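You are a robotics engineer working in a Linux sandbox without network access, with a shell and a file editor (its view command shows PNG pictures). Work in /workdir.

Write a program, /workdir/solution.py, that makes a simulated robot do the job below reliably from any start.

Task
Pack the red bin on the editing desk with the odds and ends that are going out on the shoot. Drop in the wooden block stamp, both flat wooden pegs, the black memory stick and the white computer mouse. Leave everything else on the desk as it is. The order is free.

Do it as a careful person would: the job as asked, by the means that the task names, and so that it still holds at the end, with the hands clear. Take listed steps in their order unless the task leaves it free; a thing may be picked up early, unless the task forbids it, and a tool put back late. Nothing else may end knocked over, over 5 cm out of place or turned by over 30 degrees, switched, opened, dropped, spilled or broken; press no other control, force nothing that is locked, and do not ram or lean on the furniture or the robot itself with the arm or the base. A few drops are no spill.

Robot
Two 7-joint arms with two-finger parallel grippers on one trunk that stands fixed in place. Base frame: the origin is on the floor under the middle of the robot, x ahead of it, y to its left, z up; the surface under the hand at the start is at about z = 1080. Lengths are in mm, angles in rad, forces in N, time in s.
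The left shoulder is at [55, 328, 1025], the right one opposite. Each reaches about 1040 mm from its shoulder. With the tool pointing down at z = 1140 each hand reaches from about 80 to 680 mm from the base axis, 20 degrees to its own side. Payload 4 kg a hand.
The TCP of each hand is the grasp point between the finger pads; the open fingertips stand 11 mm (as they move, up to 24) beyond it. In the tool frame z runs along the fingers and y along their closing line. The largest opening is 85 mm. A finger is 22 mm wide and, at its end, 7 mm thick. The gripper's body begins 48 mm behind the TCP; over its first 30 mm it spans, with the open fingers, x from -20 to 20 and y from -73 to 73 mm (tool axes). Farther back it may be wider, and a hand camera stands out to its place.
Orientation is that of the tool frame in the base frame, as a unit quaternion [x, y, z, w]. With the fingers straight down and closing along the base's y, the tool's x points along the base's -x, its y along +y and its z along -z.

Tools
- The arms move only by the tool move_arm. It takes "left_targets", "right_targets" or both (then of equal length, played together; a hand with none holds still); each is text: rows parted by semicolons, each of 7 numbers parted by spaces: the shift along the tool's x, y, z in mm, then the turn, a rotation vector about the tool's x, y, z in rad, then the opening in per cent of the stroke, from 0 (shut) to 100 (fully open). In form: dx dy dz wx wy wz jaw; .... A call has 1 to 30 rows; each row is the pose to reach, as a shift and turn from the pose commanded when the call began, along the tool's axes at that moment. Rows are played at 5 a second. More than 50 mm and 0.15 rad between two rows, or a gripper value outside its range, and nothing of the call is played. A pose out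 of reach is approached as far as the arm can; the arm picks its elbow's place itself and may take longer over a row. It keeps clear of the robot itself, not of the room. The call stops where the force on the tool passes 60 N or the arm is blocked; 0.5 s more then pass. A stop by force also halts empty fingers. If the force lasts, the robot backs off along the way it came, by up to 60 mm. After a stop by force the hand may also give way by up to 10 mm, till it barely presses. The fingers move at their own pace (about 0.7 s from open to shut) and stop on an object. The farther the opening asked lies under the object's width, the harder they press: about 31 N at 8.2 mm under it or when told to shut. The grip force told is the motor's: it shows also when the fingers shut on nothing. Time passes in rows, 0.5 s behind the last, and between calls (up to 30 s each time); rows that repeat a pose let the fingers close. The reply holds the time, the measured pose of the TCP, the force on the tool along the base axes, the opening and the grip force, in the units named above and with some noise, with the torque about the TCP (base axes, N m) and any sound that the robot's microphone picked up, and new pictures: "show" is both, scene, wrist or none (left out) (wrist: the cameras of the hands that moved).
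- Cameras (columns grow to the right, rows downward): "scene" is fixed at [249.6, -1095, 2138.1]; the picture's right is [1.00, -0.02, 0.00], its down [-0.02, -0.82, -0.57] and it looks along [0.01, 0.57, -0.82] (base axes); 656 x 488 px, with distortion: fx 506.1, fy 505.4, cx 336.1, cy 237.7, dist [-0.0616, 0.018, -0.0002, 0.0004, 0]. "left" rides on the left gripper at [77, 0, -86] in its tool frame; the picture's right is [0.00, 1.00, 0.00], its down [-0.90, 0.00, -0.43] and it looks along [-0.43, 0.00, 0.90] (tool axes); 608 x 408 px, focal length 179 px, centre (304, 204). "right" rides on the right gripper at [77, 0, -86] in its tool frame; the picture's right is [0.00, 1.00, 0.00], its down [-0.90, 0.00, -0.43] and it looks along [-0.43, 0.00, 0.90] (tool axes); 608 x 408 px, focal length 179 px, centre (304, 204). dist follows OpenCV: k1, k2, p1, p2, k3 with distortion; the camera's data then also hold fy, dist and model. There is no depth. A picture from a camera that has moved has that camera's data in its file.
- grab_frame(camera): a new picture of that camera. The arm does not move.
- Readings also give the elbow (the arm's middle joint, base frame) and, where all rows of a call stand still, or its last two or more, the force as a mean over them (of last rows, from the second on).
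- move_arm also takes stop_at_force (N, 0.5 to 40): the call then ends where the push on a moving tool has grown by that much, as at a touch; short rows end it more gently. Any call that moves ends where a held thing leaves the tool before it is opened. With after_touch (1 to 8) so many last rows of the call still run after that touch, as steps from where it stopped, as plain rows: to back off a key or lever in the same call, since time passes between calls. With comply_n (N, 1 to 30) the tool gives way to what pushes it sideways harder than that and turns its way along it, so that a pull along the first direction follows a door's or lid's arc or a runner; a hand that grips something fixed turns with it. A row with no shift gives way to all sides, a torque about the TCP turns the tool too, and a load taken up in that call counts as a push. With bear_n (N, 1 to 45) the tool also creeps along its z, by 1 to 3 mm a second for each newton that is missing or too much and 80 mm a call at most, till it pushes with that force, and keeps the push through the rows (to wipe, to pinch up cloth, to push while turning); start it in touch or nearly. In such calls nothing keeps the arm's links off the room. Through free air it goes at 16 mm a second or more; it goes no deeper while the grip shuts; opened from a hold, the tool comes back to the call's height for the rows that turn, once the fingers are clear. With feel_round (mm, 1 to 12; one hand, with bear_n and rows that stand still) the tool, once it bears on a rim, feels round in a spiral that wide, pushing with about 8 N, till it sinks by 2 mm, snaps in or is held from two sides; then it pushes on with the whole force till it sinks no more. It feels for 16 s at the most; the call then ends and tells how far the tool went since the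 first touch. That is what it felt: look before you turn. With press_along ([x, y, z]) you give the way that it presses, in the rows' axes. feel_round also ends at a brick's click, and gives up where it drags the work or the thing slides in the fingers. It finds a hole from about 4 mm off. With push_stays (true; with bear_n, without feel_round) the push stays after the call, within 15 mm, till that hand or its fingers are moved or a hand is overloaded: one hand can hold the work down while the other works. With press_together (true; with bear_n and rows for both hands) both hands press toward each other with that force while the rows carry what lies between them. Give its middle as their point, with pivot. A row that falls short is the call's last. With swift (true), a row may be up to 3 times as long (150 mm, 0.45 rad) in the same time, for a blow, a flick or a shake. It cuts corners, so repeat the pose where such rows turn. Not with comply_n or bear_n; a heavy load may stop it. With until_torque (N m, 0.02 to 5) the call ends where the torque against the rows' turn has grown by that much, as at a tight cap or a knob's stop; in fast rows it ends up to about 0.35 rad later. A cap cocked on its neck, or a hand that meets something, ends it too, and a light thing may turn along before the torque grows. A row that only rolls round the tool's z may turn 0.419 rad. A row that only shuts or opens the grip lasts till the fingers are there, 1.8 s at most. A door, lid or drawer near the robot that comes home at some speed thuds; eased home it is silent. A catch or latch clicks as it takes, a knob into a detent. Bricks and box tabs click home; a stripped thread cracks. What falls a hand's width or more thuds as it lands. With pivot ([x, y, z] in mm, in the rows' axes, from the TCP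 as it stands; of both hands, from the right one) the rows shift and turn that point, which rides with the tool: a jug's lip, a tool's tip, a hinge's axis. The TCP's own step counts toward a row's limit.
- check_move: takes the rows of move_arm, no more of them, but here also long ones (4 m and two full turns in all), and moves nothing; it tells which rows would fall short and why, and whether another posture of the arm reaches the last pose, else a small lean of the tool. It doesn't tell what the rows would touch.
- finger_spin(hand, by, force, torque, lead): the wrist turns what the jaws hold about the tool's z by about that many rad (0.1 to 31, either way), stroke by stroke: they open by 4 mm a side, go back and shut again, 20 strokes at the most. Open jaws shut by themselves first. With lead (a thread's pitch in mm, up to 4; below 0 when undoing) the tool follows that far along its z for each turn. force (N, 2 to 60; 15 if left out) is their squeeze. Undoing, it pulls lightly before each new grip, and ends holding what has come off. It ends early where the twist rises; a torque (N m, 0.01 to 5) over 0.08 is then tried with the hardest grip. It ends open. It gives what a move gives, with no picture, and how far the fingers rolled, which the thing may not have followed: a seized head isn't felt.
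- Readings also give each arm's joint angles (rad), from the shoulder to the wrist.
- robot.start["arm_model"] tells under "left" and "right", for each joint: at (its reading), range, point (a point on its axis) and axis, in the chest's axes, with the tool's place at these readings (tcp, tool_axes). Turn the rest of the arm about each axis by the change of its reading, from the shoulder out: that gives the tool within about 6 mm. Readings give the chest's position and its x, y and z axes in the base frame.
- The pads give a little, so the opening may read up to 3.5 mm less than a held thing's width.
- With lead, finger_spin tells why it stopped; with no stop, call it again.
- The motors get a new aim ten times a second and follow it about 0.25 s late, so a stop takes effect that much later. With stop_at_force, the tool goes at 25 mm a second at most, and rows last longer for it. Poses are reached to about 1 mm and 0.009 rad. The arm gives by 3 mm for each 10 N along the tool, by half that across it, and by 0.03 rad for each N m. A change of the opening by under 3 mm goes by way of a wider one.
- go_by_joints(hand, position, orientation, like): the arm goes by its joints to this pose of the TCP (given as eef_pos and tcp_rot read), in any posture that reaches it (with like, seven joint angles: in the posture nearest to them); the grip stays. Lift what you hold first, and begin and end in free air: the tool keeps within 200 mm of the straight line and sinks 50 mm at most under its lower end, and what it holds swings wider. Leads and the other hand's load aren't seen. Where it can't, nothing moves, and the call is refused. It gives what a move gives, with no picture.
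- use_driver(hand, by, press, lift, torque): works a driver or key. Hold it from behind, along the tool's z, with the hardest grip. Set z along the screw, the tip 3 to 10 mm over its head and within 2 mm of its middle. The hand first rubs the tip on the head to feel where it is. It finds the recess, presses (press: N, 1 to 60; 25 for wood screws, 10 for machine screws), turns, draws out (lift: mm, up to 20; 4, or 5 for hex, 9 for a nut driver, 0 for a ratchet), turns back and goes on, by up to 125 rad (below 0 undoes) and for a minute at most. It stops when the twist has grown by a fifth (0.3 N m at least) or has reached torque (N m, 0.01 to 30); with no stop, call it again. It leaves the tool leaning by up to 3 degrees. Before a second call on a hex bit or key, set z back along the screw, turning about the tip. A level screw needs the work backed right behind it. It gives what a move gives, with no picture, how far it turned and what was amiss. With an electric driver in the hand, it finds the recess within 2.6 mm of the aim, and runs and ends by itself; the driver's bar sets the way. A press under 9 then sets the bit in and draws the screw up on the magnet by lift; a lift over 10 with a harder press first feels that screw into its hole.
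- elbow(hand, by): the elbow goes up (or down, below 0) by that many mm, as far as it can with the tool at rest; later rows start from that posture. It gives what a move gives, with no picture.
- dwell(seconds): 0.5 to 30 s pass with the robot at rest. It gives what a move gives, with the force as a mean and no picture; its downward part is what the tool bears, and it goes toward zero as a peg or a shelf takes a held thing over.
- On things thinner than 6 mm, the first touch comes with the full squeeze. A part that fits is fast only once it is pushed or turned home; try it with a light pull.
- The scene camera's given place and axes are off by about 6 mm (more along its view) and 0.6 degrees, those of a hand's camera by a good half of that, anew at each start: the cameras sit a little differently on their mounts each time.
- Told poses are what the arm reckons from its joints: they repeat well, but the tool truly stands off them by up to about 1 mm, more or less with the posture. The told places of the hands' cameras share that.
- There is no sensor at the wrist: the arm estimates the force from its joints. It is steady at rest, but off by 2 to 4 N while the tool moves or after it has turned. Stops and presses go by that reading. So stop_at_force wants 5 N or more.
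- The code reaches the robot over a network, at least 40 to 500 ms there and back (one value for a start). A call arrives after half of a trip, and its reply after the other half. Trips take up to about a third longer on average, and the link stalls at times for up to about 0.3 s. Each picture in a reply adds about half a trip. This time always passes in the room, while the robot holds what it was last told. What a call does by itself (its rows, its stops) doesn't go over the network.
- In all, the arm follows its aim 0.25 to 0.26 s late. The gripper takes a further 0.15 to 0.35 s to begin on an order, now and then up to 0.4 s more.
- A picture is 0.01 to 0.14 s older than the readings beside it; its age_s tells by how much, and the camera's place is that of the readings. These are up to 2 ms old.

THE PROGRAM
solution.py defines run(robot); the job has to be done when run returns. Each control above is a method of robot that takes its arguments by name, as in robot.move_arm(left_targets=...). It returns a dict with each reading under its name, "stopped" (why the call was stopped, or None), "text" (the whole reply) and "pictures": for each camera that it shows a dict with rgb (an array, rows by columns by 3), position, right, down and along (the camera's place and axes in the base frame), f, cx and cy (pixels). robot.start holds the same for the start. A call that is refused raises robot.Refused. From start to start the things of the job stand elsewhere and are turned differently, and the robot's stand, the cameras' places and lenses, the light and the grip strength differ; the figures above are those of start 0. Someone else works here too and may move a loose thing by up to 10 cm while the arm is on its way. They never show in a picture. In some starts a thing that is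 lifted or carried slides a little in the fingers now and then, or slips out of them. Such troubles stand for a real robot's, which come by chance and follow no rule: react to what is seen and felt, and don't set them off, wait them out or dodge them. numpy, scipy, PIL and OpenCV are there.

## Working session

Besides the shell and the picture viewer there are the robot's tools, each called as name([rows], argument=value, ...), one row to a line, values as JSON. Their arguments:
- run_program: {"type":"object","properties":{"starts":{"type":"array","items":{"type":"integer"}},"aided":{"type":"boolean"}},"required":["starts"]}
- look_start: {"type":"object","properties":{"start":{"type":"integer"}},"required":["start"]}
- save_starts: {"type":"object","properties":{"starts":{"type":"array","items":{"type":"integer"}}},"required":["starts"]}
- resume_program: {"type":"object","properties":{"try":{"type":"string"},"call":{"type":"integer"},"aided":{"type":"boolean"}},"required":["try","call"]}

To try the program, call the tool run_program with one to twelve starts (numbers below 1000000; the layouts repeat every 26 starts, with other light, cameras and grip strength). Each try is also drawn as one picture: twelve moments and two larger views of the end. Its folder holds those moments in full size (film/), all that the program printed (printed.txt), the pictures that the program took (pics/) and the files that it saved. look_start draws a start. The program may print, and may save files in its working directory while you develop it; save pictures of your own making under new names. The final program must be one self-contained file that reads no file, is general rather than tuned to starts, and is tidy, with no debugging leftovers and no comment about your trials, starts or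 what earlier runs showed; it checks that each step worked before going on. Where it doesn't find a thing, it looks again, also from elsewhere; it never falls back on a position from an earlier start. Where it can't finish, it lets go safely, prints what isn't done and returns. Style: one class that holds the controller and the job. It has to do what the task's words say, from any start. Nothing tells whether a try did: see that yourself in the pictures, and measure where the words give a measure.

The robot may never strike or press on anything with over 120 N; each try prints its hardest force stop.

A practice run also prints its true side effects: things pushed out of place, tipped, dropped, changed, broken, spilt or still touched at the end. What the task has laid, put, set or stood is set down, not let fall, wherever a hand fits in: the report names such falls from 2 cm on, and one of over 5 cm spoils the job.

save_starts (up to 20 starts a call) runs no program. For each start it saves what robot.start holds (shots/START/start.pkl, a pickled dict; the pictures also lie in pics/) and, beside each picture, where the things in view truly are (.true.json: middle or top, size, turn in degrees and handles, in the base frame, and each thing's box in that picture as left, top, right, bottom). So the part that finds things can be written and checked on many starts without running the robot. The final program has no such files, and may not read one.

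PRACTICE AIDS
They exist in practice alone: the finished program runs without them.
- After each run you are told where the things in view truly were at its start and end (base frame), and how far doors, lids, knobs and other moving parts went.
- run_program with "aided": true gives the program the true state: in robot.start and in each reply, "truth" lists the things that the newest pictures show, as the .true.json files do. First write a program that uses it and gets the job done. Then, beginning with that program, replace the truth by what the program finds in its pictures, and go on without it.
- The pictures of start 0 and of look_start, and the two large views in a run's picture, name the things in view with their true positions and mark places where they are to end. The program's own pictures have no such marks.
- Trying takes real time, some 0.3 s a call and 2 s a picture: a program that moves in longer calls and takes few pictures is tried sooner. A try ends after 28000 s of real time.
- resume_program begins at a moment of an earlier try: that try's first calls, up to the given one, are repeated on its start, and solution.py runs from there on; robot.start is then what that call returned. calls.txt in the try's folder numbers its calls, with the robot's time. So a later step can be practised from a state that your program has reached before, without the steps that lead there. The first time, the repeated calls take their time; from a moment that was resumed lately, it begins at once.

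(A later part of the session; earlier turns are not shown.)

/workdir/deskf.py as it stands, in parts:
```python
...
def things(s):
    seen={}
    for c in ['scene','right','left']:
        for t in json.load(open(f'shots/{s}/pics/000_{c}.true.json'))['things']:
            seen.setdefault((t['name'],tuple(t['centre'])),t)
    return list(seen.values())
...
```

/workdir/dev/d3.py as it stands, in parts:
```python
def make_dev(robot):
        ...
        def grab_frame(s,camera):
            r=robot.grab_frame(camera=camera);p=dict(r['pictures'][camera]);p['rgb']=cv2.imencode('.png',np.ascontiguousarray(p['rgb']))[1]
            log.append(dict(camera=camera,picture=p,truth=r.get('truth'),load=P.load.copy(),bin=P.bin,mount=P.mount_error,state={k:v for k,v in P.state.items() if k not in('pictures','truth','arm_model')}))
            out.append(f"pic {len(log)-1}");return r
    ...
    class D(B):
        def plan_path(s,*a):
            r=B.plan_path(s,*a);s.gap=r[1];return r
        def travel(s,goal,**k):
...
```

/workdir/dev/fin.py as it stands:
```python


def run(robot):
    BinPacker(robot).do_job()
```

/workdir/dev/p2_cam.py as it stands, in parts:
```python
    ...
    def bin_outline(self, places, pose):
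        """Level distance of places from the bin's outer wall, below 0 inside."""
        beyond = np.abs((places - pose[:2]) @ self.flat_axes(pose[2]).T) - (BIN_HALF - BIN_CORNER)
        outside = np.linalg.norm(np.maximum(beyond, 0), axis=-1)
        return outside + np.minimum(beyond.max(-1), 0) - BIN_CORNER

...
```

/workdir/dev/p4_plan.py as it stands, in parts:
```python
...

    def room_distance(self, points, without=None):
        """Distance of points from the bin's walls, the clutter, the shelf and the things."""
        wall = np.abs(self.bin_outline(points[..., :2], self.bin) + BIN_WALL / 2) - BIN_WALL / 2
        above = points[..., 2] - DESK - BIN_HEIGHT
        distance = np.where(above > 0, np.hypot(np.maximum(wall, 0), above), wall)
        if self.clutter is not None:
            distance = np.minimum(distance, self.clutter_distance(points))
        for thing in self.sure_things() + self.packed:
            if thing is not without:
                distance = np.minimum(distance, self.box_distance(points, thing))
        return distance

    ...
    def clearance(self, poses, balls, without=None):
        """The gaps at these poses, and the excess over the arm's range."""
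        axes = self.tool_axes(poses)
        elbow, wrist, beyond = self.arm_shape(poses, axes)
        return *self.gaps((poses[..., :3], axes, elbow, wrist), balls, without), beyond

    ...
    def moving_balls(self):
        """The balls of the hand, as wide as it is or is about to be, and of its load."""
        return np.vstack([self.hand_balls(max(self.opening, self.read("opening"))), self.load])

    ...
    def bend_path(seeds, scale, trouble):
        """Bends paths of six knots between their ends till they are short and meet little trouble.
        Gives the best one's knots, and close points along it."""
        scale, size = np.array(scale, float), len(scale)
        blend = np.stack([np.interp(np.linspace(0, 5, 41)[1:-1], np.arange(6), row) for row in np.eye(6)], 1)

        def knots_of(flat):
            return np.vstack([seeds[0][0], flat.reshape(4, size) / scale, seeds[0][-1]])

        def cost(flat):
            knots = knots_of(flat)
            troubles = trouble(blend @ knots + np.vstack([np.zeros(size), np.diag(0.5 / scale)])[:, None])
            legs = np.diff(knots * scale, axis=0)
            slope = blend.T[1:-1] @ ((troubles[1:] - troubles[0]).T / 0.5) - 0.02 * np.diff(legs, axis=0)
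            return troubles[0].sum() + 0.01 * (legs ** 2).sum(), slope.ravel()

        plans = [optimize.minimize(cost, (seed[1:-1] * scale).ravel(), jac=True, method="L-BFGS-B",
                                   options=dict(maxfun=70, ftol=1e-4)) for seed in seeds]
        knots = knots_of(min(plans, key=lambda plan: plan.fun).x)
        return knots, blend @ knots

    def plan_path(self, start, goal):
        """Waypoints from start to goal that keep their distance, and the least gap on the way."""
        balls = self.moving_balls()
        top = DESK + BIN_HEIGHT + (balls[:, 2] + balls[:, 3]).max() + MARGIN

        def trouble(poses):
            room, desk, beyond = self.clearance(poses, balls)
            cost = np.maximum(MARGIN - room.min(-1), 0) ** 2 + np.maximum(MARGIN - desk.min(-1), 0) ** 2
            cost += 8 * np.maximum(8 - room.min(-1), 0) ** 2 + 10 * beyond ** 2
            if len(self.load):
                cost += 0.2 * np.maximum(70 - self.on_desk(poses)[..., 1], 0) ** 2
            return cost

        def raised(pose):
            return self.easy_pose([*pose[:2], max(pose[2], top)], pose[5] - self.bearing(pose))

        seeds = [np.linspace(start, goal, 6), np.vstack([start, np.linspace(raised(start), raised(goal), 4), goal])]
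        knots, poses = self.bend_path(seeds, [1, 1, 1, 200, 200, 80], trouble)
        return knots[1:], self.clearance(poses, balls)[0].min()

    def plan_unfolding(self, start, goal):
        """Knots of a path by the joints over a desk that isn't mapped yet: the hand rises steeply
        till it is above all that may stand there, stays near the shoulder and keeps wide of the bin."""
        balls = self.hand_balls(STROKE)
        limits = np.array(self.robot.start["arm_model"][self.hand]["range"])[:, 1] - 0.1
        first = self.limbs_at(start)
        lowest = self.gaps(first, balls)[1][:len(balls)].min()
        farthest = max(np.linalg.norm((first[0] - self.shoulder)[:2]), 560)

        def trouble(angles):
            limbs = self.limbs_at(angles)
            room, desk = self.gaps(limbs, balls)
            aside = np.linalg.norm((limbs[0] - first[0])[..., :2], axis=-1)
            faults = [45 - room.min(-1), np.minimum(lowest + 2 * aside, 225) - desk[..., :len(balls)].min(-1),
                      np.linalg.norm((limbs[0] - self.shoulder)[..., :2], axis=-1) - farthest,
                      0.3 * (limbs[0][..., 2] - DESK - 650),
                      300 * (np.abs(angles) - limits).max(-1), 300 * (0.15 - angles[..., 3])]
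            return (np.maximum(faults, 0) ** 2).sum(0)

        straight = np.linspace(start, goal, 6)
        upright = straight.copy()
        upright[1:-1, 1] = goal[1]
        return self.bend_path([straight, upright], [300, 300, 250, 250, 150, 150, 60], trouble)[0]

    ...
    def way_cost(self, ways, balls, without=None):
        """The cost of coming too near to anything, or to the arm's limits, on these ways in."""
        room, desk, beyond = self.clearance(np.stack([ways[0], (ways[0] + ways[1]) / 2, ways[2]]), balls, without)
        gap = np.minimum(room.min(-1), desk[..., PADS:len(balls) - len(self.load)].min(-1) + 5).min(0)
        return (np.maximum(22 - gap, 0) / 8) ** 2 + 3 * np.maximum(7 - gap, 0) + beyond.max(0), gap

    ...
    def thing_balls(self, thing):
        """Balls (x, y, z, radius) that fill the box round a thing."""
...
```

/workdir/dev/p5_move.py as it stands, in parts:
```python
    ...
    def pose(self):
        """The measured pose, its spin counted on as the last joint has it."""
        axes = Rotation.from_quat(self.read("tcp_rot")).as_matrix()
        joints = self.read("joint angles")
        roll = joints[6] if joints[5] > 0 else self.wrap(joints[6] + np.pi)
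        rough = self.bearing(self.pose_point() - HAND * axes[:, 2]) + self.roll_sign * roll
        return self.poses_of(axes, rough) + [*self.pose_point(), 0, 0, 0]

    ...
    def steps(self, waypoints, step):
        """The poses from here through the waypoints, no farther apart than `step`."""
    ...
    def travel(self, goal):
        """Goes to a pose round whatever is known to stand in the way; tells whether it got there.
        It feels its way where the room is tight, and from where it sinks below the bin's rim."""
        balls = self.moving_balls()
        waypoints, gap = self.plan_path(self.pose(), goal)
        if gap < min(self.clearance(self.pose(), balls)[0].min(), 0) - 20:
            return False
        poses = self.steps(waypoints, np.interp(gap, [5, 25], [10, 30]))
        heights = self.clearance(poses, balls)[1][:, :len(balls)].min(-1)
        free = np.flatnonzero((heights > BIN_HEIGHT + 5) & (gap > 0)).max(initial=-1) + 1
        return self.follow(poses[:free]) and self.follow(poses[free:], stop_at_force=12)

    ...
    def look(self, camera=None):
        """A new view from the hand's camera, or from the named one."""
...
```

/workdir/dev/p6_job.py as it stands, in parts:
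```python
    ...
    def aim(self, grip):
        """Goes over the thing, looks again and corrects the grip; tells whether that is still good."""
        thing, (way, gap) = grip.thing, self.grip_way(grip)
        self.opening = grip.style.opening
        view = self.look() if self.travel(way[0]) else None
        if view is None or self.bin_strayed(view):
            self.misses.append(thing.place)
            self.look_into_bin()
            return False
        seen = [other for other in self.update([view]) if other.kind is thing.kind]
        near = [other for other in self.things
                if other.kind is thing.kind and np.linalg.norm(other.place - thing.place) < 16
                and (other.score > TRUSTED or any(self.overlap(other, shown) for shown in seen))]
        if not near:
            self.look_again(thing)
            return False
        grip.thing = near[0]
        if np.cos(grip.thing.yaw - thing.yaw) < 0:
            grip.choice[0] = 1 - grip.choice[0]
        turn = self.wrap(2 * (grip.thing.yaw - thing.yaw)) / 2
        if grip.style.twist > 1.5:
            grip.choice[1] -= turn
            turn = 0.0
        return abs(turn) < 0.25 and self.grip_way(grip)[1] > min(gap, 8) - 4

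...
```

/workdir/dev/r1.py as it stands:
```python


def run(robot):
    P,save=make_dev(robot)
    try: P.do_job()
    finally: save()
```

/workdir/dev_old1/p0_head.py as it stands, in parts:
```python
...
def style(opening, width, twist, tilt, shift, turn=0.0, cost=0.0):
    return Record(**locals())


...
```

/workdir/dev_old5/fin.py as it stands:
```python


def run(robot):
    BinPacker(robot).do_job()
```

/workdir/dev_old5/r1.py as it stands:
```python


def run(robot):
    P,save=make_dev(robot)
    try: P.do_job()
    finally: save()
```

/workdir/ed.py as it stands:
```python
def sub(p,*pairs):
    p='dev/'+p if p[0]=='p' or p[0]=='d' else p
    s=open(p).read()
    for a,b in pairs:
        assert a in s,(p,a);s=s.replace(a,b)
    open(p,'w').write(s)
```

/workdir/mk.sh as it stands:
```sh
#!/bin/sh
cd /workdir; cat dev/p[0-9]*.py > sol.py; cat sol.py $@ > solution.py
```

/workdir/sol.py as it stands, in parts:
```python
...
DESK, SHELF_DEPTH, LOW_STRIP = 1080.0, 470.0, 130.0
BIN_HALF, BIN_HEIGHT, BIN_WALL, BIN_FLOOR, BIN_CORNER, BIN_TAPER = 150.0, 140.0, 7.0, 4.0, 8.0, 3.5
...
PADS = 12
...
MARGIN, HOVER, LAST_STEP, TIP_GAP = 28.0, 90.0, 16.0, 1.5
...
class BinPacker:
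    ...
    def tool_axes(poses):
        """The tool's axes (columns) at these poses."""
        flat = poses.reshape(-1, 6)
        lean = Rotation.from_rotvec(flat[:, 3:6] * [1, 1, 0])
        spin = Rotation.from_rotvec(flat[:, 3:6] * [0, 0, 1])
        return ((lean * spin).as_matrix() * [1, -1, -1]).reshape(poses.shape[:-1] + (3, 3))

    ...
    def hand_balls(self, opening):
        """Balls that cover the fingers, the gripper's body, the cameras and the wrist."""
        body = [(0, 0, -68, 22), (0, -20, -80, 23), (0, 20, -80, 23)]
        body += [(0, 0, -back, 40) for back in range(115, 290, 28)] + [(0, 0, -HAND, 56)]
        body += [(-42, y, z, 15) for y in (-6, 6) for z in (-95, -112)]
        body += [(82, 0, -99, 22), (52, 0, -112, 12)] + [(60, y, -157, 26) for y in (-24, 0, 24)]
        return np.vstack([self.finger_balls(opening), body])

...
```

View /workdir/v/q.png

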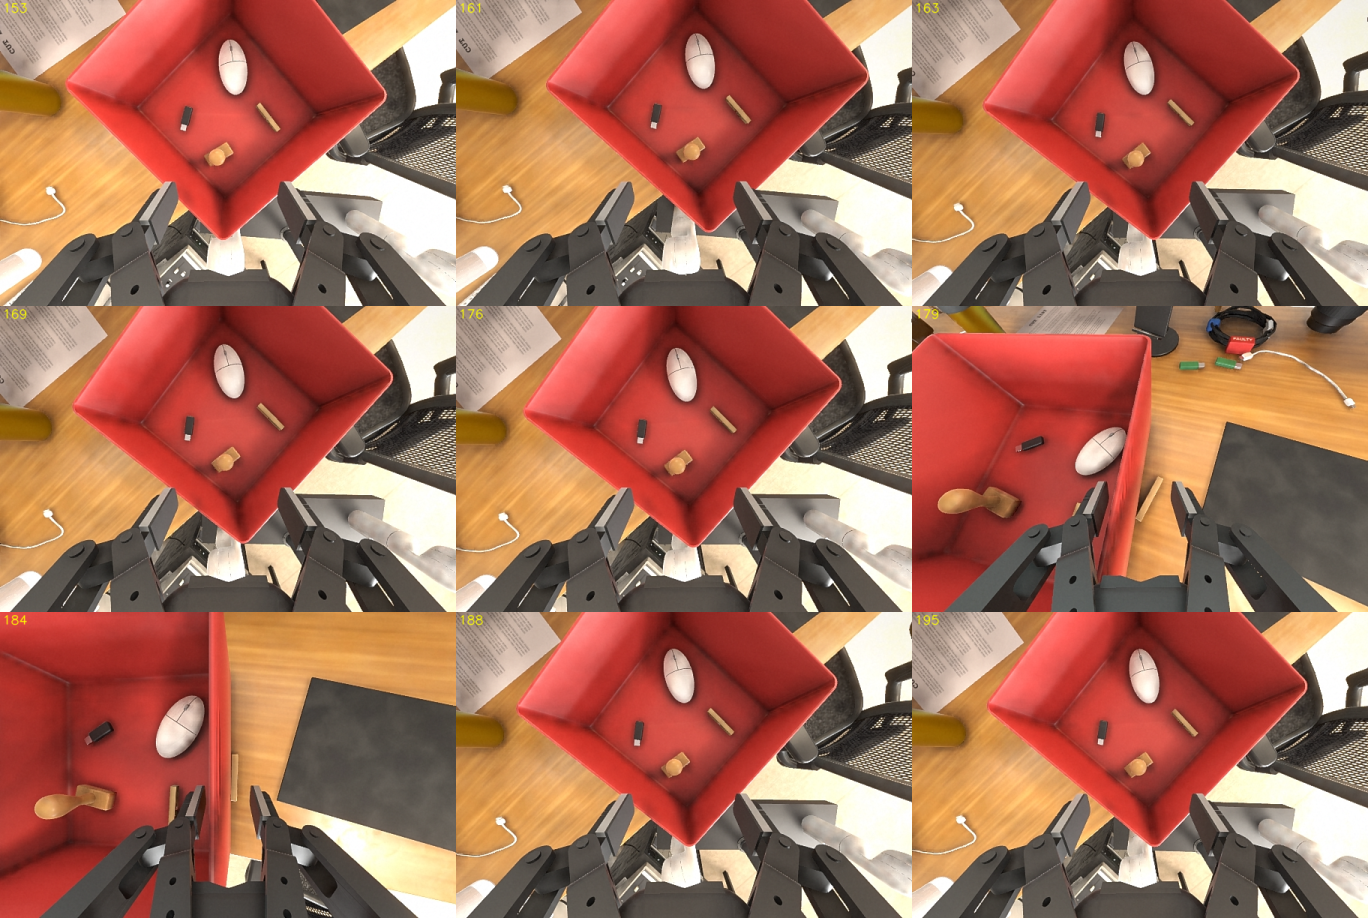

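```bash
cd /workdir && ./mk.sh dev/d3.py dev/r1.py
```

```text
(no output)
```

run_program(starts=[2013], aided=true)

```text
start 2013: the program ran to its end; ended at 364 s after 130 calls; force stops 0; side effects: none; picture: runs/023_start2013/film.png
truly, at the start (base frame, mm): archive stamp middle [333.0, 565.0, 1119.0], turned 95.0 degrees; outgoing bin middle [468.0, 368.0, 1150.0], turned 138.0 degrees; wooden peg middle [341.0, 653.0, 1083.0], turned 143.0 degrees; memory stick middle [107.0, 660.0, 1084.0], turned -66.0 degrees; computer mouse middle [743.0, 111.0, 1096.0], turned -30.0 degrees; earbud middle [247.0, 772.0, 1085.0], turned 23.0 degrees; keyboard page up key middle [37.0, 753.0, 1091.0], slid to -0.0 (shut 0.0, open 2.0); wooden peg jaw middle [346.0, 649.0, 1090.0], turned to -0.0 degrees (shut 0.0, open 10.0); water bottle middle [58.0, 837.0, 1181.0], turned -45.0 degrees; keyboard delete key middle [-17.0, 807.0, 1091.0], slid to -0.0 (shut 0.0, open 2.0); earphone cord middle [231.0, 898.0, 1082.0]; keyboard equals key middle [-33.0, 823.0, 1091.0], slid to -0.0 (shut 0.0, open 2.0); travel mug middle [457.0, 780.0, 1165.0], turned -45.0 degrees; keyboard comma key middle [-117.0, 820.0, 1091.0], slid to -0.0 (shut 0.0, open 2.0); editing keyboard middle [-103.0, 845.0, 1085.0], turned -45.0 degrees; travel mug lid middle [457.0, 780.0, 1262.0], turned -45.0 degrees
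truly, at the end (base frame, mm): archive stamp middle [382.0, 378.0, 1123.0], turned 70.0 degrees; outgoing bin middle [468.0, 368.0, 1150.0], turned 138.0 degrees; wooden peg middle [456.0, 466.0, 1087.0], turned 171.0 degrees; wooden peg middle [529.0, 436.0, 1087.0], turned 74.0 degrees; memory stick middle [461.0, 268.0, 1088.0], turned -164.0 degrees; computer mouse middle [555.0, 364.0, 1097.0], turned 12.0 degrees; wooden peg jaw middle [463.0, 465.0, 1093.0], turned to -0.0 degrees (shut 0.0, open 10.0); wooden peg jaw middle [528.0, 430.0, 1093.0], turned to -0.0 degrees (shut 0.0, open 10.0); chair left armrest middle [501.0, -70.0, 889.0], turned to -0.0 degrees (shut -18.0, open 18.0); chair seat middle [605.0, -349.0, 707.0], turned to 0.0 degrees (shut 0.0, open 360.0); travel mug lid middle [457.0, 780.0, 1262.0], turned -45.0 degrees; cue sheet page middle [685.0, 663.0, 1272.0], its own corners [[552.0, 642.0, 1254.0], [678.0, 528.0, 1257.0], [820.0, 686.0, 1275.0], [694.0, 800.0, 1275.0]], 100% lying open
truly, parts that move: keyboard page up key slides from 0 (shut) to 2 (open) mm: -0 at the start, -0 to -0 on the way, -0 at the end; wooden peg jaw turns from 0 (shut) to 10 (open) degrees: -0 at the start, -0 to -0 on the way, -0 at the end; keyboard delete key slides from 0 (shut) to 2 (open) mm: -0 at the start, -0 to -0 on the way, -0 at the end; keyboard equals key slides from 0 (shut) to 2 (open) mm: -0 at the start, -0 to -0 on the way, -0 at the end; keyboard comma key slides from 0 (shut) to 2 (open) mm: -0 at the start, -0 to -0 on the way, -0 at the end; chair left armrest turns from -18 (shut) to 18 (open) degrees: -0 at the start, -0 to -0 on the way, -0 at the end; chair seat turns from 0 (shut) to 360 (open) degrees: 0 at the start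, 0 to 0 on the way, 0 at the end; edit monitor power key slides from 0 (shut) to 2 (open) mm: -0 at the start, -0 to -0 on the way, -0 at the end
All five things are in the bin.
pics 26
```

```bash
cd /workdir && grep -n -E "grip peg|aim peg" -A1 runs/023_start2013/trace.txt | cut -c1-260 | head -20; cat > dev/peek.py <<'E'


def run(robot):
    import pickle
    s=robot.start
    print({k:v for k,v in s.items() if k.startswith('left') or k in('stopped','clock')})
    r=robot.grab_frame(camera='scene');q=robot.grab_frame(camera='left')
    print([ (t['name'],t['centre'],t.get('yaw')) for t in r.get('truth',[]) if 'bin' in t['name'] or 'peg' in t['name']])
    pickle.dump(dict(s=s,r=r,q=q),open('peek.pkl','wb'))
E
./mk.sh dev/peek.py
```

```text
73:179 grip peg3@[340. 653.]/143 0.94 o40 [ 0.87  0.02 -0.02  0.    0.17  0.34] gap 25 cost 0.2
74-191 travel [ 340.6   652.65 1194.07    0.01    0.01   -0.62] gap 33 True miss [0.8  0.35 0.67 0.   0.   0.  ] elbow off 25 [-0.6, 0.293, 0.393, 1.051, -0.103, 1.813, 1.574]
--
77:191 aim peg3@[340. 653.]/143 0.94 True gap 25
78-199 touch -3.1 opening 40.5
--
107:298 grip peg3@[605. 220.]/17 0.96 o56 [0.41 0.8  0.78 0.08 6.62 0.42] gap 8 cost 11.3
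108-312 travel [ 599.08  184.67 1197.21    0.73   -0.28    1.1 ] gap 11 True miss [0.38 0.67 0.01 0.   0.   0.  ] elbow off 17 [0.606, 0.712, -0.131, 0.628, 0.895, 1.962, -1.52]
--
111:312 aim peg3@[605. 220.]/17 0.96 True gap 7
112-320 touch -5.2 opening 56.1
```

resume_program(try="022_start2013", call=126, aided=true)

```text
start 2013: the program ran to its end; ended at 462 s after 2 calls; force stops 0; side effects: none; picture: runs/024_start2013/film.png
truly, at the start (base frame, mm): archive stamp middle [333.0, 565.0, 1119.0], turned 95.0 degrees; outgoing bin middle [468.0, 368.0, 1150.0], turned 138.0 degrees; wooden peg middle [341.0, 653.0, 1083.0], turned 143.0 degrees; memory stick middle [107.0, 660.0, 1084.0], turned -66.0 degrees; computer mouse middle [743.0, 111.0, 1096.0], turned -30.0 degrees; earbud middle [247.0, 772.0, 1085.0], turned 23.0 degrees; keyboard page up key middle [37.0, 753.0, 1091.0], slid to -0.0 (shut 0.0, open 2.0); wooden peg jaw middle [346.0, 649.0, 1090.0], turned to -0.0 degrees (shut 0.0, open 10.0); water bottle middle [58.0, 837.0, 1181.0], turned -45.0 degrees; keyboard delete key middle [-17.0, 807.0, 1091.0], slid to -0.0 (shut 0.0, open 2.0); earphone cord middle [231.0, 898.0, 1082.0]; keyboard equals key middle [-33.0, 823.0, 1091.0], slid to -0.0 (shut 0.0, open 2.0); travel mug middle [457.0, 780.0, 1165.0], turned -45.0 degrees; keyboard comma key middle [-117.0, 820.0, 1091.0], slid to -0.0 (shut 0.0, open 2.0); editing keyboard middle [-103.0, 845.0, 1085.0], turned -45.0 degrees; travel mug lid middle [457.0, 780.0, 1262.0], turned -45.0 degrees
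truly, at the end (base frame, mm): archive stamp middle [381.0, 344.0, 1123.0], turned -50.0 degrees; outgoing bin middle [480.0, 339.0, 1150.0], turned 142.0 degrees; memory stick middle [450.0, 430.0, 1088.0], turned 173.0 degrees; computer mouse middle [571.0, 342.0, 1097.0], turned 18.0 degrees; wooden peg jaw middle [600.0, 218.0, 1089.0], turned to -0.0 degrees (shut 0.0, open 10.0); wooden peg jaw middle [484.0, 252.0, 1093.0], turned to -0.0 degrees (shut 0.0, open 10.0); mouse mat middle [807.0, 97.0, 1081.0], turned -53.0 degrees; desk top middle [769.0, 420.0, 1056.0], slid to -0.4 (shut -140.0, open 60.0); memory stick middle [839.0, 417.0, 1084.0], turned -35.0 degrees; chair left armrest middle [501.0, -70.0, 889.0], turned to -0.0 degrees (shut -18.0, open 18.0); memory stick middle [905.0, 376.0, 1084.0], turned -55.0 degrees; charging lead wide plug middle [948.0, 371.0, 1084.0], turned 168.0 degrees; phone stand middle [823.0, 542.0, 1140.0], turned -65.0 degrees; charging lead small plug middle [1008.0, 179.0, 1083.0], turned -111.0 degrees; chair seat middle [605.0, -349.0, 707.0], turned to 0.0 degrees (shut 0.0, open 360.0); charging lead middle [1016.0, 291.0, 1082.0]
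truly, parts that move: keyboard page up key slides from 0 (shut) to 2 (open) mm: -0 at the start, -0 to -0 on the way, -0 at the end; wooden peg jaw turns from 0 (shut) to 10 (open) degrees: -0 at the start, -0 to -0 on the way, -0 at the end; keyboard delete key slides from 0 (shut) to 2 (open) mm: -0 at the start, -0 to -0 on the way, -0 at the end; keyboard equals key slides from 0 (shut) to 2 (open) mm: -0 at the start, -0 to -0 on the way, -0 at the end; keyboard comma key slides from 0 (shut) to 2 (open) mm: -0 at the start, -0 to -0 on the way, -0 at the end; chair left armrest turns from -18 (shut) to 18 (open) degrees: -0 at the start, -0 to -0 on the way, -0 at the end; chair seat turns from 0 (shut) to 360 (open) degrees: 0 at the start, 0 to 0 on the way, 0 at the end; edit monitor power key slides from 0 (shut) to 2 (open) mm: -0 at the start, -0 to -0 on the way, -0 at the end
{'stopped': "stopped in row 6 (left hand): the force on the tool changed by as much as was asked; the commanded pose now lies on the row's line, as far along as the tool got", 'clock': 460.4, 'left_eef_pos': [600.3, 221.1, 1208.5], 'left_tcp_rot': [0.796, 0.469, 0.306, -0.231], 'left_force': [-0.4, 0.2, -1.2], 'left_moment': [-0.16, -0.07, 0.16], 'left_opening': 56.1, 'left_grasp_force': 0.1, 'left_joint angles': [0.52, 0.63, -0.197, 0.752, 0.923, 1.899, -1.504], 'left_elbow': [276.9, 212.1, 1365.1], "left joints allow a turn about the tool's z of": [4.538, -1.571]}
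[('outgoing bin', [480.0, 339.0, 1150.0], 142.0), ('wooden peg', [480.0, 247.0, 1087.0], -132.0), ('wooden peg jaw', [600.0, 218.0, 1089.0], None), ('wooden peg jaw', [484.0, 252.0, 1093.0], None)]
```

resume_program(try="022_start2013", call=125, aided=true)

```text
start 2013: the program ran to its end; ended at 457 s after 2 calls; force stops 0; side effects: none; picture: runs/025_start2013/film.png
truly, at the start (base frame, mm): archive stamp middle [333.0, 565.0, 1119.0], turned 95.0 degrees; outgoing bin middle [468.0, 368.0, 1150.0], turned 138.0 degrees; wooden peg middle [341.0, 653.0, 1083.0], turned 143.0 degrees; memory stick middle [107.0, 660.0, 1084.0], turned -66.0 degrees; computer mouse middle [743.0, 111.0, 1096.0], turned -30.0 degrees; earbud middle [247.0, 772.0, 1085.0], turned 23.0 degrees; keyboard page up key middle [37.0, 753.0, 1091.0], slid to -0.0 (shut 0.0, open 2.0); wooden peg jaw middle [346.0, 649.0, 1090.0], turned to -0.0 degrees (shut 0.0, open 10.0); water bottle middle [58.0, 837.0, 1181.0], turned -45.0 degrees; keyboard delete key middle [-17.0, 807.0, 1091.0], slid to -0.0 (shut 0.0, open 2.0); earphone cord middle [231.0, 898.0, 1082.0]; keyboard equals key middle [-33.0, 823.0, 1091.0], slid to -0.0 (shut 0.0, open 2.0); travel mug middle [457.0, 780.0, 1165.0], turned -45.0 degrees; keyboard comma key middle [-117.0, 820.0, 1091.0], slid to -0.0 (shut 0.0, open 2.0); editing keyboard middle [-103.0, 845.0, 1085.0], turned -45.0 degrees; travel mug lid middle [457.0, 780.0, 1262.0], turned -45.0 degrees
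truly, at the end (base frame, mm): archive stamp middle [371.0, 379.0, 1123.0], turned -54.0 degrees; outgoing bin middle [468.0, 368.0, 1150.0], turned 138.0 degrees; wooden peg middle [605.0, 221.0, 1083.0], turned 17.0 degrees; memory stick middle [444.0, 459.0, 1088.0], turned 169.0 degrees; computer mouse middle [560.0, 364.0, 1097.0], turned 14.0 degrees; wooden peg jaw middle [598.0, 219.0, 1090.0], turned to -0.0 degrees (shut 0.0, open 10.0); wooden peg jaw middle [468.0, 281.0, 1093.0], turned to -0.0 degrees (shut 0.0, open 10.0); desk top middle [769.0, 420.0, 1056.0], slid to -0.4 (shut -140.0, open 60.0); mouse mat middle [807.0, 97.0, 1081.0], turned -53.0 degrees; memory stick middle [839.0, 417.0, 1084.0], turned -35.0 degrees; chair left armrest middle [501.0, -70.0, 889.0], turned to -0.0 degrees (shut -18.0, open 18.0); memory stick middle [905.0, 376.0, 1084.0], turned -55.0 degrees; phone stand middle [823.0, 542.0, 1140.0], turned -65.0 degrees; cue sheet page middle [685.0, 663.0, 1272.0], its own corners [[552.0, 642.0, 1254.0], [678.0, 528.0, 1257.0], [820.0, 686.0, 1275.0], [694.0, 800.0, 1275.0]], 100% lying open; chair seat middle [605.0, -349.0, 707.0], turned to 0.0 degrees (shut 0.0, open 360.0); charging lead wide plug middle [948.0, 371.0, 1084.0], turned 168.0 degrees
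truly, parts that move: keyboard page up key slides from 0 (shut) to 2 (open) mm: -0 at the start, -0 to -0 on the way, -0 at the end; wooden peg jaw turns from 0 (shut) to 10 (open) degrees: -0 at the start, -0 to -0 on the way, -0 at the end; keyboard delete key slides from 0 (shut) to 2 (open) mm: -0 at the start, -0 to -0 on the way, -0 at the end; keyboard equals key slides from 0 (shut) to 2 (open) mm: -0 at the start, -0 to -0 on the way, -0 at the end; keyboard comma key slides from 0 (shut) to 2 (open) mm: -0 at the start, -0 to -0 on the way, -0 at the end; chair left armrest turns from -18 (shut) to 18 (open) degrees: -0 at the start, -0 to -0 on the way, -0 at the end; chair seat turns from 0 (shut) to 360 (open) degrees: 0 at the start, 0 to 0 on the way, 0 at the end; edit monitor power key slides from 0 (shut) to 2 (open) mm: -0 at the start, -0 to -0 on the way, -0 at the end
{'stopped': None, 'clock': 455.7, 'left_eef_pos': [554.5, 273.4, 1239.8], 'left_tcp_rot': [0.853, 0.427, 0.272, -0.131], 'left_force': [-0.3, -1.1, 0.2], 'left_moment': [0.23, -0.27, -0.14], 'left_opening': 56.1, 'left_grasp_force': 0.1, 'left_joint angles': [0.281, 0.323, -0.307, 1.042, 0.712, 1.691, -1.375], 'left_elbow': [187.9, 299.1, 1424.1], "left joints allow a turn about the tool's z of": [4.538, -1.745]}
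[('outgoing bin', [468.0, 368.0, 1150.0], 138.0), ('wooden peg', [463.0, 276.0, 1087.0], -135.0), ('wooden peg jaw', [598.0, 219.0, 1090.0], None), ('wooden peg jaw', [468.0, 281.0, 1093.0], None)]
```

resume_program(try="022_start2013", call=124, aided=true)

```text
start 2013: the program ran to its end; ended at 453 s after 2 calls; force stops 0; side effects: none; picture: runs/026_start2013/film.png
truly, at the start (base frame, mm): archive stamp middle [333.0, 565.0, 1119.0], turned 95.0 degrees; outgoing bin middle [468.0, 368.0, 1150.0], turned 138.0 degrees; wooden peg middle [341.0, 653.0, 1083.0], turned 143.0 degrees; memory stick middle [107.0, 660.0, 1084.0], turned -66.0 degrees; computer mouse middle [743.0, 111.0, 1096.0], turned -30.0 degrees; earbud middle [247.0, 772.0, 1085.0], turned 23.0 degrees; keyboard page up key middle [37.0, 753.0, 1091.0], slid to -0.0 (shut 0.0, open 2.0); wooden peg jaw middle [346.0, 649.0, 1090.0], turned to -0.0 degrees (shut 0.0, open 10.0); water bottle middle [58.0, 837.0, 1181.0], turned -45.0 degrees; keyboard delete key middle [-17.0, 807.0, 1091.0], slid to -0.0 (shut 0.0, open 2.0); earphone cord middle [231.0, 898.0, 1082.0]; keyboard equals key middle [-33.0, 823.0, 1091.0], slid to -0.0 (shut 0.0, open 2.0); travel mug middle [457.0, 780.0, 1165.0], turned -45.0 degrees; keyboard comma key middle [-117.0, 820.0, 1091.0], slid to -0.0 (shut 0.0, open 2.0); editing keyboard middle [-103.0, 845.0, 1085.0], turned -45.0 degrees; travel mug lid middle [457.0, 780.0, 1262.0], turned -45.0 degrees
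truly, at the end (base frame, mm): archive stamp middle [371.0, 379.0, 1123.0], turned -54.0 degrees; outgoing bin middle [468.0, 368.0, 1150.0], turned 138.0 degrees; wooden peg middle [463.0, 276.0, 1087.0], turned -135.0 degrees; memory stick middle [444.0, 459.0, 1088.0], turned 169.0 degrees; computer mouse middle [560.0, 364.0, 1097.0], turned 14.0 degrees; wooden peg jaw middle [468.0, 281.0, 1093.0], turned to -0.0 degrees (shut 0.0, open 10.0); wooden peg jaw middle [598.0, 219.0, 1090.0], turned to -0.0 degrees (shut 0.0, open 10.0); chair left armrest middle [501.0, -70.0, 889.0], turned to -0.0 degrees (shut -18.0, open 18.0); cue sheet page middle [685.0, 663.0, 1272.0], its own corners [[552.0, 642.0, 1254.0], [678.0, 528.0, 1257.0], [820.0, 686.0, 1275.0], [694.0, 800.0, 1275.0]], 100% lying open; travel mug lid middle [457.0, 780.0, 1262.0], turned -45.0 degrees; travel mug middle [457.0, 780.0, 1165.0], turned -45.0 degrees; desk top middle [769.0, 420.0, 1056.0], slid to -0.4 (shut -140.0, open 60.0); chair seat middle [605.0, -349.0, 707.0], turned to 0.0 degrees (shut 0.0, open 360.0)
truly, parts that move: keyboard page up key slides from 0 (shut) to 2 (open) mm: -0 at the start, -0 to -0 on the way, -0 at the end; wooden peg jaw turns from 0 (shut) to 10 (open) degrees: -0 at the start, -0 to -0 on the way, -0 at the end; keyboard delete key slides from 0 (shut) to 2 (open) mm: -0 at the start, -0 to -0 on the way, -0 at the end; keyboard equals key slides from 0 (shut) to 2 (open) mm: -0 at the start, -0 to -0 on the way, -0 at the end; keyboard comma key slides from 0 (shut) to 2 (open) mm: -0 at the start, -0 to -0 on the way, -0 at the end; chair left armrest turns from -18 (shut) to 18 (open) degrees: -0 at the start, -0 to -0 on the way, -0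 at the end; chair seat turns from 0 (shut) to 360 (open) degrees: 0 at the start, 0 to 0 on the way, 0 at the end; edit monitor power key slides from 0 (shut) to 2 (open) mm: -0 at the start, -0 to -0 on the way, -0 at the end
{'stopped': None, 'clock': 451.9, 'left_eef_pos': [438.2, 410.5, 1333.0], 'left_tcp_rot': [0.917, 0.295, 0.24, 0.121], 'left_force': [0.2, -0.2, 0.0], 'left_moment': [0.26, -0.26, -0.09], 'left_opening': 56.1, 'left_grasp_force': 0.1, 'left_joint angles': [-0.318, -0.079, 0.113, 1.14, -0.283, 1.611, -0.267], 'left_elbow': [27.9, 325.1, 1444.1], "left joints allow a turn about the tool's z of": [3.316, -2.793]}
[('outgoing bin', [468.0, 368.0, 1150.0], 138.0), ('wooden peg', [463.0, 276.0, 1087.0], -135.0), ('wooden peg jaw', [468.0, 281.0, 1093.0], None), ('wooden peg jaw', [598.0, 219.0, 1090.0], None)]
```

```bash
cd /workdir && export OMP_NUM_THREADS=1 && sed -i 's/P.clutter_distance(np.array(\[\*t.place,DESK+10\]))>50/P.clutter_distance(np.array([[*t.place,DESK+10]]))[0]>50/' t_cut.py && time python t_cut.py 020 021 023
```

```text
102 cost gap wayfine wayloaded to from roomto roomfrom tgrip tpath
<0: [0 4 4 3 2 2 0 0 0 0] <4: [ 65   5   5   3   2   2   0   0 102 102] median [ 1.7  18.7  18.85 20.65 26.7  26.4  26.45 26.5   0.3   0.5 ]
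020_start1008 made peg 85 73.0 -9.0 -9.0 -11.9 -9.7 -10.8 7.0 5.5 0.3 0.8
020_start1007 made peg 40 52.6 -5.3 -5.3 -11.8 -9.1 -5.9 15.5 10.4 0.3 0.4
020_start1005 made peg 56 60.7 -6.2 -7.5 -2.4 6.4 18.7 14.3 21.8 0.3 0.5
020_start1008 made peg 56 40.4 -0.9 -0.9 14.2 8.1 23.1 14.7 23.9 0.3 0.6
020_start1005 made peg 40 34.0 1.7 1.7 8.3 27.4 25.5 27.4 25.5 0.3 0.6
020_start1002 made peg 56 23.6 4.0 4.0 19.9 26.6 25.9 26.7 26.3 0.3 0.3
020_start1003 made peg 56 23.3 4.1 4.1 19.9 25.7 26.1 25.7 26.2 0.3 0.4
021_start1010 made peg 56 23.0 4.2 4.2 20.1 24.9 27.4 25.0 27.6 0.3 0.5
021_start1011 made peg 56 21.1 4.8 4.8 20.8 24.8 25.8 25.2 26.5 0.3 0.4
020_start1008 made stamp 62 1.0 16.3 16.3 6.4 20.2 10.3 24.0 19.5 0.1 0.5
020_start1007 made peg 56 14.1 6.7 6.7 22.7 22.7 23.8 23.1 23.8 0.3 0.5
020_start1002 made stamp 62 0.4 21.1 21.1 6.9 27.0 11.1 27.2 19.1 0.1 0.4
real	1m13.061s
user	2m16.334s
sys	0m2.274s
```

```bash
cd /workdir && export OMP_NUM_THREADS=1 && python - <<'E'
from ed import sub
sub('p4_plan.py',
('''    def room_distance(self, points, without=None):
        """Distance of points from the bin's walls, the clutter, the shelf and the things."""
        wall = np.abs(self.bin_outline(points[..., :2], self.bin) + BIN_WALL / 2) - BIN_WALL / 2
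        above = points[..., 2] - DESK - BIN_HEIGHT
        distance = np.where(above > 0, np.hypot(np.maximum(wall, 0), above), wall)
''','''    def from_wall(self, points):
        """Distance of points from the bin's walls; how far they lie outside the walls' middle, and over the rim."""
        side = self.bin_outline(points[..., :2], self.bin) + BIN_WALL / 2
        wall, above = np.abs(side) - BIN_WALL / 2, points[..., 2] - DESK - BIN_HEIGHT
        return np.where(above > 0, np.hypot(np.maximum(wall, 0), above), wall), side, above

    def wall_gaps(self, poses, balls):
        """The hand's gap to the bin's walls at each pose of a way (the first axis). The walls are thin,
        so a ball that has crossed one since the last pose has the gap by which it cleared the rim."""
        points = poses[..., None, :3] + balls[:, :3] @ np.swapaxes(self.tool_axes(poses), -1, -2)
        distance, side, above = self.from_wall(points)
        crossed = side[:-1] * side[1:] < 0
        share = side[1:] / np.where(crossed, side[1:] - side[:-1], 1)
        height = np.where(crossed, share * above[:-1] + (1 - share) * above[1:], np.inf)
        distance[1:] = np.minimum(distance[1:], height)
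        return (distance - balls[:, 3]).min(-1)

    def room_distance(self, points, without=None):
        """Distance of points from the bin's walls, the clutter, the shelf and the things."""
        distance = self.from_wall(points)[0]
'''),
('''        """Bends paths of six knots between their ends till they are short and meet little trouble.
        Gives the best one's knots, and close points along it."""''','''        """Bends paths of six knots between their ends till they are short and meet little trouble; gives the best."""'''),
('np.linspace(0, 5, 41)[1:-1]','np.linspace(0, 5, 41)'),
('''            troubles = trouble(blend @ knots + np.vstack([np.zeros(size), np.diag(0.5 / scale)])[:, None])
            legs = np.diff(knots * scale, axis=0)
            slope = blend.T[1:-1] @ ((troubles[1:] - troubles[0]).T / 0.5) - 0.02 * np.diff(legs, axis=0)
            return troubles[0].sum() + 0.01 * (legs ** 2).sum(), slope.ravel()
''','''            troubles = trouble((blend @ knots)[:, None] + np.vstack([np.zeros(size), np.diag(0.5 / scale)]))
            legs = np.diff(knots * scale, axis=0)
            slope = blend.T[1:-1] @ ((troubles[:, 1:] - troubles[:, :1]) / 0.5) - 0.02 * np.diff(legs, axis=0)
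            return troubles[:, 0].sum() + 0.01 * (legs ** 2).sum(), slope.ravel()
'''),
('''        knots = knots_of(min(plans, key=lambda plan: plan.fun).x)
        return knots, blend @ knots
''','''        return knots_of(min(plans, key=lambda plan: plan.fun).x)
'''),
('''        """Waypoints from start to goal that keep their distance, and the least gap on the way."""''','''        """Waypoints from start to goal that keep their distance."""'''),
('''            cost = np.maximum(MARGIN - room.min(-1), 0) ** 2 + np.maximum(MARGIN - desk.min(-1), 0) ** 2
            cost += 8 * np.maximum(8 - room.min(-1), 0) ** 2 + 10 * beyond ** 2
''','''            gap = np.minimum(room.min(-1), self.wall_gaps(poses, balls))
            cost = np.maximum(MARGIN - gap, 0) ** 2 + np.maximum(MARGIN - desk.min(-1), 0) ** 2
            cost += 8 * np.maximum(8 - gap, 0) ** 2 + 10 * beyond ** 2
'''),
('''        knots, poses = self.bend_path(seeds, [1, 1, 1, 200, 200, 80], trouble)
        return knots[1:], self.clearance(poses, balls)[0].min()
''','''        return self.bend_path(seeds, [1, 1, 1, 200, 200, 80], trouble)[1:]
'''),
('150, 150, 60], trouble)[0]','150, 150, 60], trouble)'))
sub('p5_move.py',
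('''        waypoints, gap = self.plan_path(self.pose(), goal)
        if gap < min(self.clearance(self.pose(), balls)[0].min(), 0) - 20:
            return False
''','''        waypoints = self.plan_path(self.pose(), goal)
        closely = self.steps(waypoints, 4)
        room, wall = self.clearance(closely, balls)[0].min(-1), self.wall_gaps(closely, balls)
        gap = room.min()
        if gap < min(room[0], 0) - 20 or wall.min() < min(wall[0], wall[-1], 4) - 3:
            return False
'''))
sub('p6_job.py',
('''        view = self.look() if self.travel(way[0]) else None
''','''        fits = self.wall_gaps(way, self.hand_balls(self.opening)).min() > -10
        view = self.look() if fits and self.travel(way[0]) else None
'''))
sub('d3.py',('''r=B.plan_path(s,*a);s.gap=r[1];return r''','''r=B.plan_path(s,*a);f=s.steps(r,4);b=s.moving_balls();s.gap=min(s.clearance(f,b)[0].min(),s.wall_gaps(f,b).min());return r'''))
sub('t_cut.py',('fine([home,*r[0]])','fine([home,*r])'),('fine([way[0],*q[0]])','fine([way[0],*q])'),('r[1],q[1]','P.clearance(fine([home,*r]),P.hand_balls(g.style.opening))[2].max(),P.clearance(fine([way[0],*q]),b)[2].max()'))
E
sed -i 's/roomto roomfrom/beyondto beyondfrom/' t_cut.py; ./mk.sh dev/fin.py; time C=12 python t_cut.py 020 021 023
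```

```text
204 cost gap wayfine wayloaded to from beyondto beyondfrom tgrip tpath
<0: [ 0 19 19 17 14 13  0  0  0  0] <4: [127  24  24  18  17  15 155 155 204 204] median [ 1.6  18.5  18.6  18.05 25.85 26.    0.1   0.    0.3   0.7 ]
020_start1001 made stick 46 52.5 -5.7 -6.0 -13.0 -4.3 -6.5 0.9 0.9 0.3 1.2
023_start2013 made stick 46 54.6 -6.3 -6.5 -13.0 -4.2 -6.4 0.5 0.0 0.3 0.9
023_start2013 made peg 40 58.7 -6.4 -6.4 -12.8 -5.5 -6.3 0.6 0.5 0.3 1.4
021_start1011 made peg 40 52.5 -5.3 -5.3 -12.1 -5.2 -5.2 0.0 0.0 0.3 0.9
020_start1006 made peg 40 52.2 -5.2 -5.2 -12.0 -5.2 -6.1 0.0 0.0 0.3 0.8
021_start1010 made peg 40 51.9 -5.3 -5.4 -12.0 -5.0 -4.3 25.1 25.1 0.3 0.8
020_start1008 made peg 85 73.0 -9.0 -9.0 -11.9 -9.8 -10.8 46.1 46.1 0.3 1.0
021_start1015 made peg 40 52.3 -5.3 -5.3 -11.9 -5.6 -6.1 0.0 0.0 0.3 0.5
020_start1007 made peg 40 52.6 -5.3 -5.3 -11.8 -5.1 -5.9 0.0 0.0 0.3 0.9
021_start1013 made stick 62 50.0 -5.1 -5.1 -11.8 -3.2 1.0 0.0 0.0 0.3 1.2
021_start1016 made stick 62 50.6 -5.1 -5.8 -11.7 -3.1 1.4 0.6 0.0 0.3 1.0
020_start1005 made peg 56 60.7 -6.2 -7.5 -2.4 6.4 18.7 0.7 0.5 0.3 0.8
real	3m12.755s
user	5m55.202s
sys	0m3.843s
```

```bash
cd /workdir && export OMP_NUM_THREADS=1 && python - <<'E'
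from ed import sub
sub('p4_plan.py',
('''        room, desk, beyond = self.clearance(np.stack([ways[0], (ways[0] + ways[1]) / 2, ways[2]]), balls, without)
        gap = np.minimum(room.min(-1), desk[..., PADS:len(balls) - len(self.load)].min(-1) + 5).min(0)
''','''        poses = np.stack([ways[0], (ways[0] + ways[1]) / 2, ways[2]])
        room, desk, beyond = self.clearance(poses, balls, without)
        desk = desk[..., PADS:len(balls) - len(self.load)] + 5
        gap = np.min([room.min(-1), desk.min(-1), self.wall_gaps(poses, balls)], axis=(0, 1))
'''))
sub('t_cut.py',("out.append((path,tag,t.kind.name,","out.append((path,tag+f\"{(P.bin_outline(P.thing_balls(t)[:,:2],P.bin)-P.thing_balls(t)[:,3]).min():.0f}/{np.degrees(t.yaw-P.bin[2])%90:.0f}\",t.kind.name,"))
E
./mk.sh dev/fin.py; time C=12 S=22 python t_cut.py 020 021 023
```

```text
204 cost gap wayfine wayloaded to from beyondto beyondfrom tgrip tpath
<0: [ 0 18 18 17 15 14  0  0  0  0] <4: [127  23  24  19  17  16 154 154 204 204] median [ 1.6  18.5  18.6  18.05 25.9  25.9   0.1   0.    0.4   0.7 ]
020_start1001 made8/62 stick 46 52.5 -5.7 -6.0 -13.0 -4.3 -6.5 0.9 0.9 0.4 1.2
023_start2013 made8/62 stick 46 54.6 -6.3 -6.5 -13.0 -4.2 -6.4 0.5 0.0 0.4 0.9
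020_start1005 made8/90 peg 56 63.1 -7.7 -7.7 -12.8 -7.9 -12.6 0.0 0.0 0.4 0.7
021_start1011 made8/18 peg 40 52.5 -5.3 -5.3 -12.1 -5.2 -5.2 0.0 0.0 0.4 0.9
020_start1006 made8/19 peg 40 52.2 -5.2 -5.2 -12.0 -5.2 -6.1 0.0 0.0 0.4 0.8
021_start1010 made8/17 peg 40 51.9 -5.3 -5.4 -12.0 -5.0 -4.3 25.1 25.1 0.4 0.8
021_start1015 made8/19 peg 40 52.3 -5.3 -5.3 -11.9 -5.6 -6.1 0.0 0.0 0.4 0.5
020_start1007 made8/19 peg 40 52.6 -5.3 -5.3 -11.8 -5.1 -5.9 0.0 0.0 0.4 1.0
021_start1013 made15/65 stick 62 50.1 -5.1 -5.6 -11.7 -2.7 1.5 0.0 0.0 0.4 0.6
021_start1016 made15/65 stick 62 50.6 -5.1 -5.8 -11.7 -3.1 1.4 0.6 0.0 0.4 1.0
023_start2013 made7/14 peg 40 57.2 -5.5 -5.5 -11.5 -6.7 -11.7 0.4 0.5 0.4 1.1
020_start1008 made6/63 peg 85 73.2 -9.1 -9.1 -11.4 -9.6 -10.8 46.1 46.1 0.4 1.1
020_start1002 made8/17 peg 85 53.3 -4.3 -4.3 -4.3 -3.2 -2.2 22.8 22.8 0.4 1.0
020_start1008 made7/14 peg 85 52.8 -4.2 -4.2 -4.2 -1.6 -0.9 46.1 46.1 0.4 1.1
020_start1003 made8/17 peg 85 50.2 -3.4 -3.4 -3.4 -3.4 -2.7 11.1 11.1 0.4 0.9
020_start1008 made21/1 peg 56 42.4 -2.0 -2.0 12.8 24.9 25.7 46.1 46.1 0.4 0.7
020_start1001 made7/77 peg 85 37.3 0.5 0.5 -1.1 0.5 -1.1 0.9 0.9 0.4 0.6
020_start1008 made20/8 peg 56 40.4 -0.9 -0.9 14.2 8.1 23.1 46.1 46.1 0.4 0.7
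021_start1009 made8/18 peg 85 40.1 -0.8 -0.8 -0.7 6.7 7.1 0.0 0.0 0.4 0.5
021_start1014 made8/75 peg 40 36.8 0.9 0.9 8.0 23.8 26.7 0.0 0.0 0.4 0.5
021_start1016 made33/1 peg 40 38.2 1.4 0.9 0.9 26.7 24.3 5.6 5.6 0.4 0.6
020_start1005 made8/74 peg 40 34.0 1.7 1.7 8.3 26.7 25.1 0.0 0.0 0.4 0.6
real	3m13.243s
user	5m58.866s
sys	0m3.998s
```

```bash
cd /workdir && export OMP_NUM_THREADS=1 && python - <<'E'
from ed import sub
sub('p4_plan.py',
('''        """The hand's gap to the bin's walls at each pose of a way (the first axis). The walls are thin,
        so a ball that has crossed one since the last pose has the gap by which it cleared the rim."""
''','''        """The hand's gap to the bin's walls at each pose of a way (the first axis). The walls are thin, so a
        ball that is beyond one from the lowest ball, or has just crossed one, has only its height over the rim."""
'''),
('''        crossed = side[:-1] * side[1:] < 0
''','''        beyond = side * np.take_along_axis(side, above.argmin(-1)[..., None], -1) < 0
        distance = np.where(beyond, above, distance)
        crossed = side[:-1] * side[1:] < 0
'''))
E
./mk.sh dev/fin.py; time C=12 S=22 python t_cut.py 020 021 023
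```

```text
204 cost gap wayfine wayloaded to from beyondto beyondfrom tgrip tpath
<0: [ 0 18 18 17 14 14  0  0  0  0] <4: [125  23  24  19  17  16 146 146 204 204] median [ 1.75 18.6  18.65 18.15 26.   26.    0.2   0.1   0.4   0.6 ]
020_start1005 made8/90 peg 85 366.1 -50.0 -34.8 -34.8 -11.4 -11.6 105.8 105.8 0.4 0.9
023_start2013 made7/14 peg 85 458.9 -68.9 -27.0 -27.0 -10.6 -11.8 93.6 93.6 0.4 1.2
020_start1007 made8/19 peg 85 188.2 -18.3 -18.3 -18.3 0.5 1.5 78.3 78.3 0.4 1.2
020_start1008 made6/63 peg 40 86.3 -12.7 -13.2 -13.2 -8.7 -6.8 46.1 46.1 0.4 0.7
023_start2013 made8/62 stick 85 103.9 -12.9 -12.9 -12.9 -5.8 -8.3 19.6 19.6 0.4 0.8
020_start1001 made8/62 stick 46 76.5 -11.4 -11.4 -10.3 -2.9 3.0 1.2 1.2 0.4 0.8
021_start1016 made15/65 stick 85 76.6 -8.1 -8.1 -8.1 -1.6 -1.8 11.8 11.8 0.4 0.4
021_start1013 made15/65 stick 85 63.1 -5.7 -5.7 -5.6 -0.3 -1.4 7.5 7.5 0.4 0.6
021_start1015 made8/19 peg 85 150.7 -5.3 -5.3 -5.3 -2.4 -1.6 93.4 93.4 0.4 0.9
021_start1011 made8/18 peg 85 95.8 -5.1 -5.1 -5.1 -1.4 -0.4 39.4 39.4 0.4 0.7
021_start1010 made8/17 peg 85 64.5 -4.9 -4.9 -4.8 -3.2 -2.2 25.1 25.1 0.4 0.7
020_start1006 made8/19 peg 85 91.4 -3.9 -3.9 -3.9 -3.8 -2.7 39.5 39.5 0.4 0.9
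020_start1008 made7/14 peg 85 70.8 -3.9 -3.9 -3.9 -3.7 -3.4 46.1 46.1 0.4 0.9
020_start1002 made8/17 peg 85 68.2 -3.5 -3.5 -3.3 -2.1 -1.4 22.8 22.8 0.4 0.8
020_start1003 made8/17 peg 85 52.1 -2.2 -2.2 -2.1 -1.9 -1.5 11.1 11.1 0.4 1.1
020_start1008 made21/1 peg 56 42.5 -2.0 -2.0 12.9 25.0 26.9 46.1 46.1 0.4 0.5
020_start1001 made7/77 peg 85 37.3 0.5 0.5 -1.1 0.5 -1.1 0.9 0.9 0.4 0.8
021_start1009 made8/18 peg 85 40.1 -0.8 -0.8 -0.7 6.7 7.1 0.0 0.0 0.4 0.7
020_start1008 made20/8 peg 56 39.9 -0.7 -0.7 14.4 25.6 26.3 46.1 46.1 0.4 0.5
021_start1014 made8/75 peg 40 36.8 0.9 0.9 8.0 25.6 26.2 0.0 0.0 0.4 0.6
021_start1016 made33/1 peg 56 20.4 3.9 1.0 3.2 11.8 21.4 0.4 0.6 0.4 1.1
023_start2013 made38/88 peg 56 21.0 4.0 1.2 2.9 13.4 22.2 0.3 0.6 0.4 1.0
real	3m20.762s
user	6m10.931s
sys	0m4.113s
```

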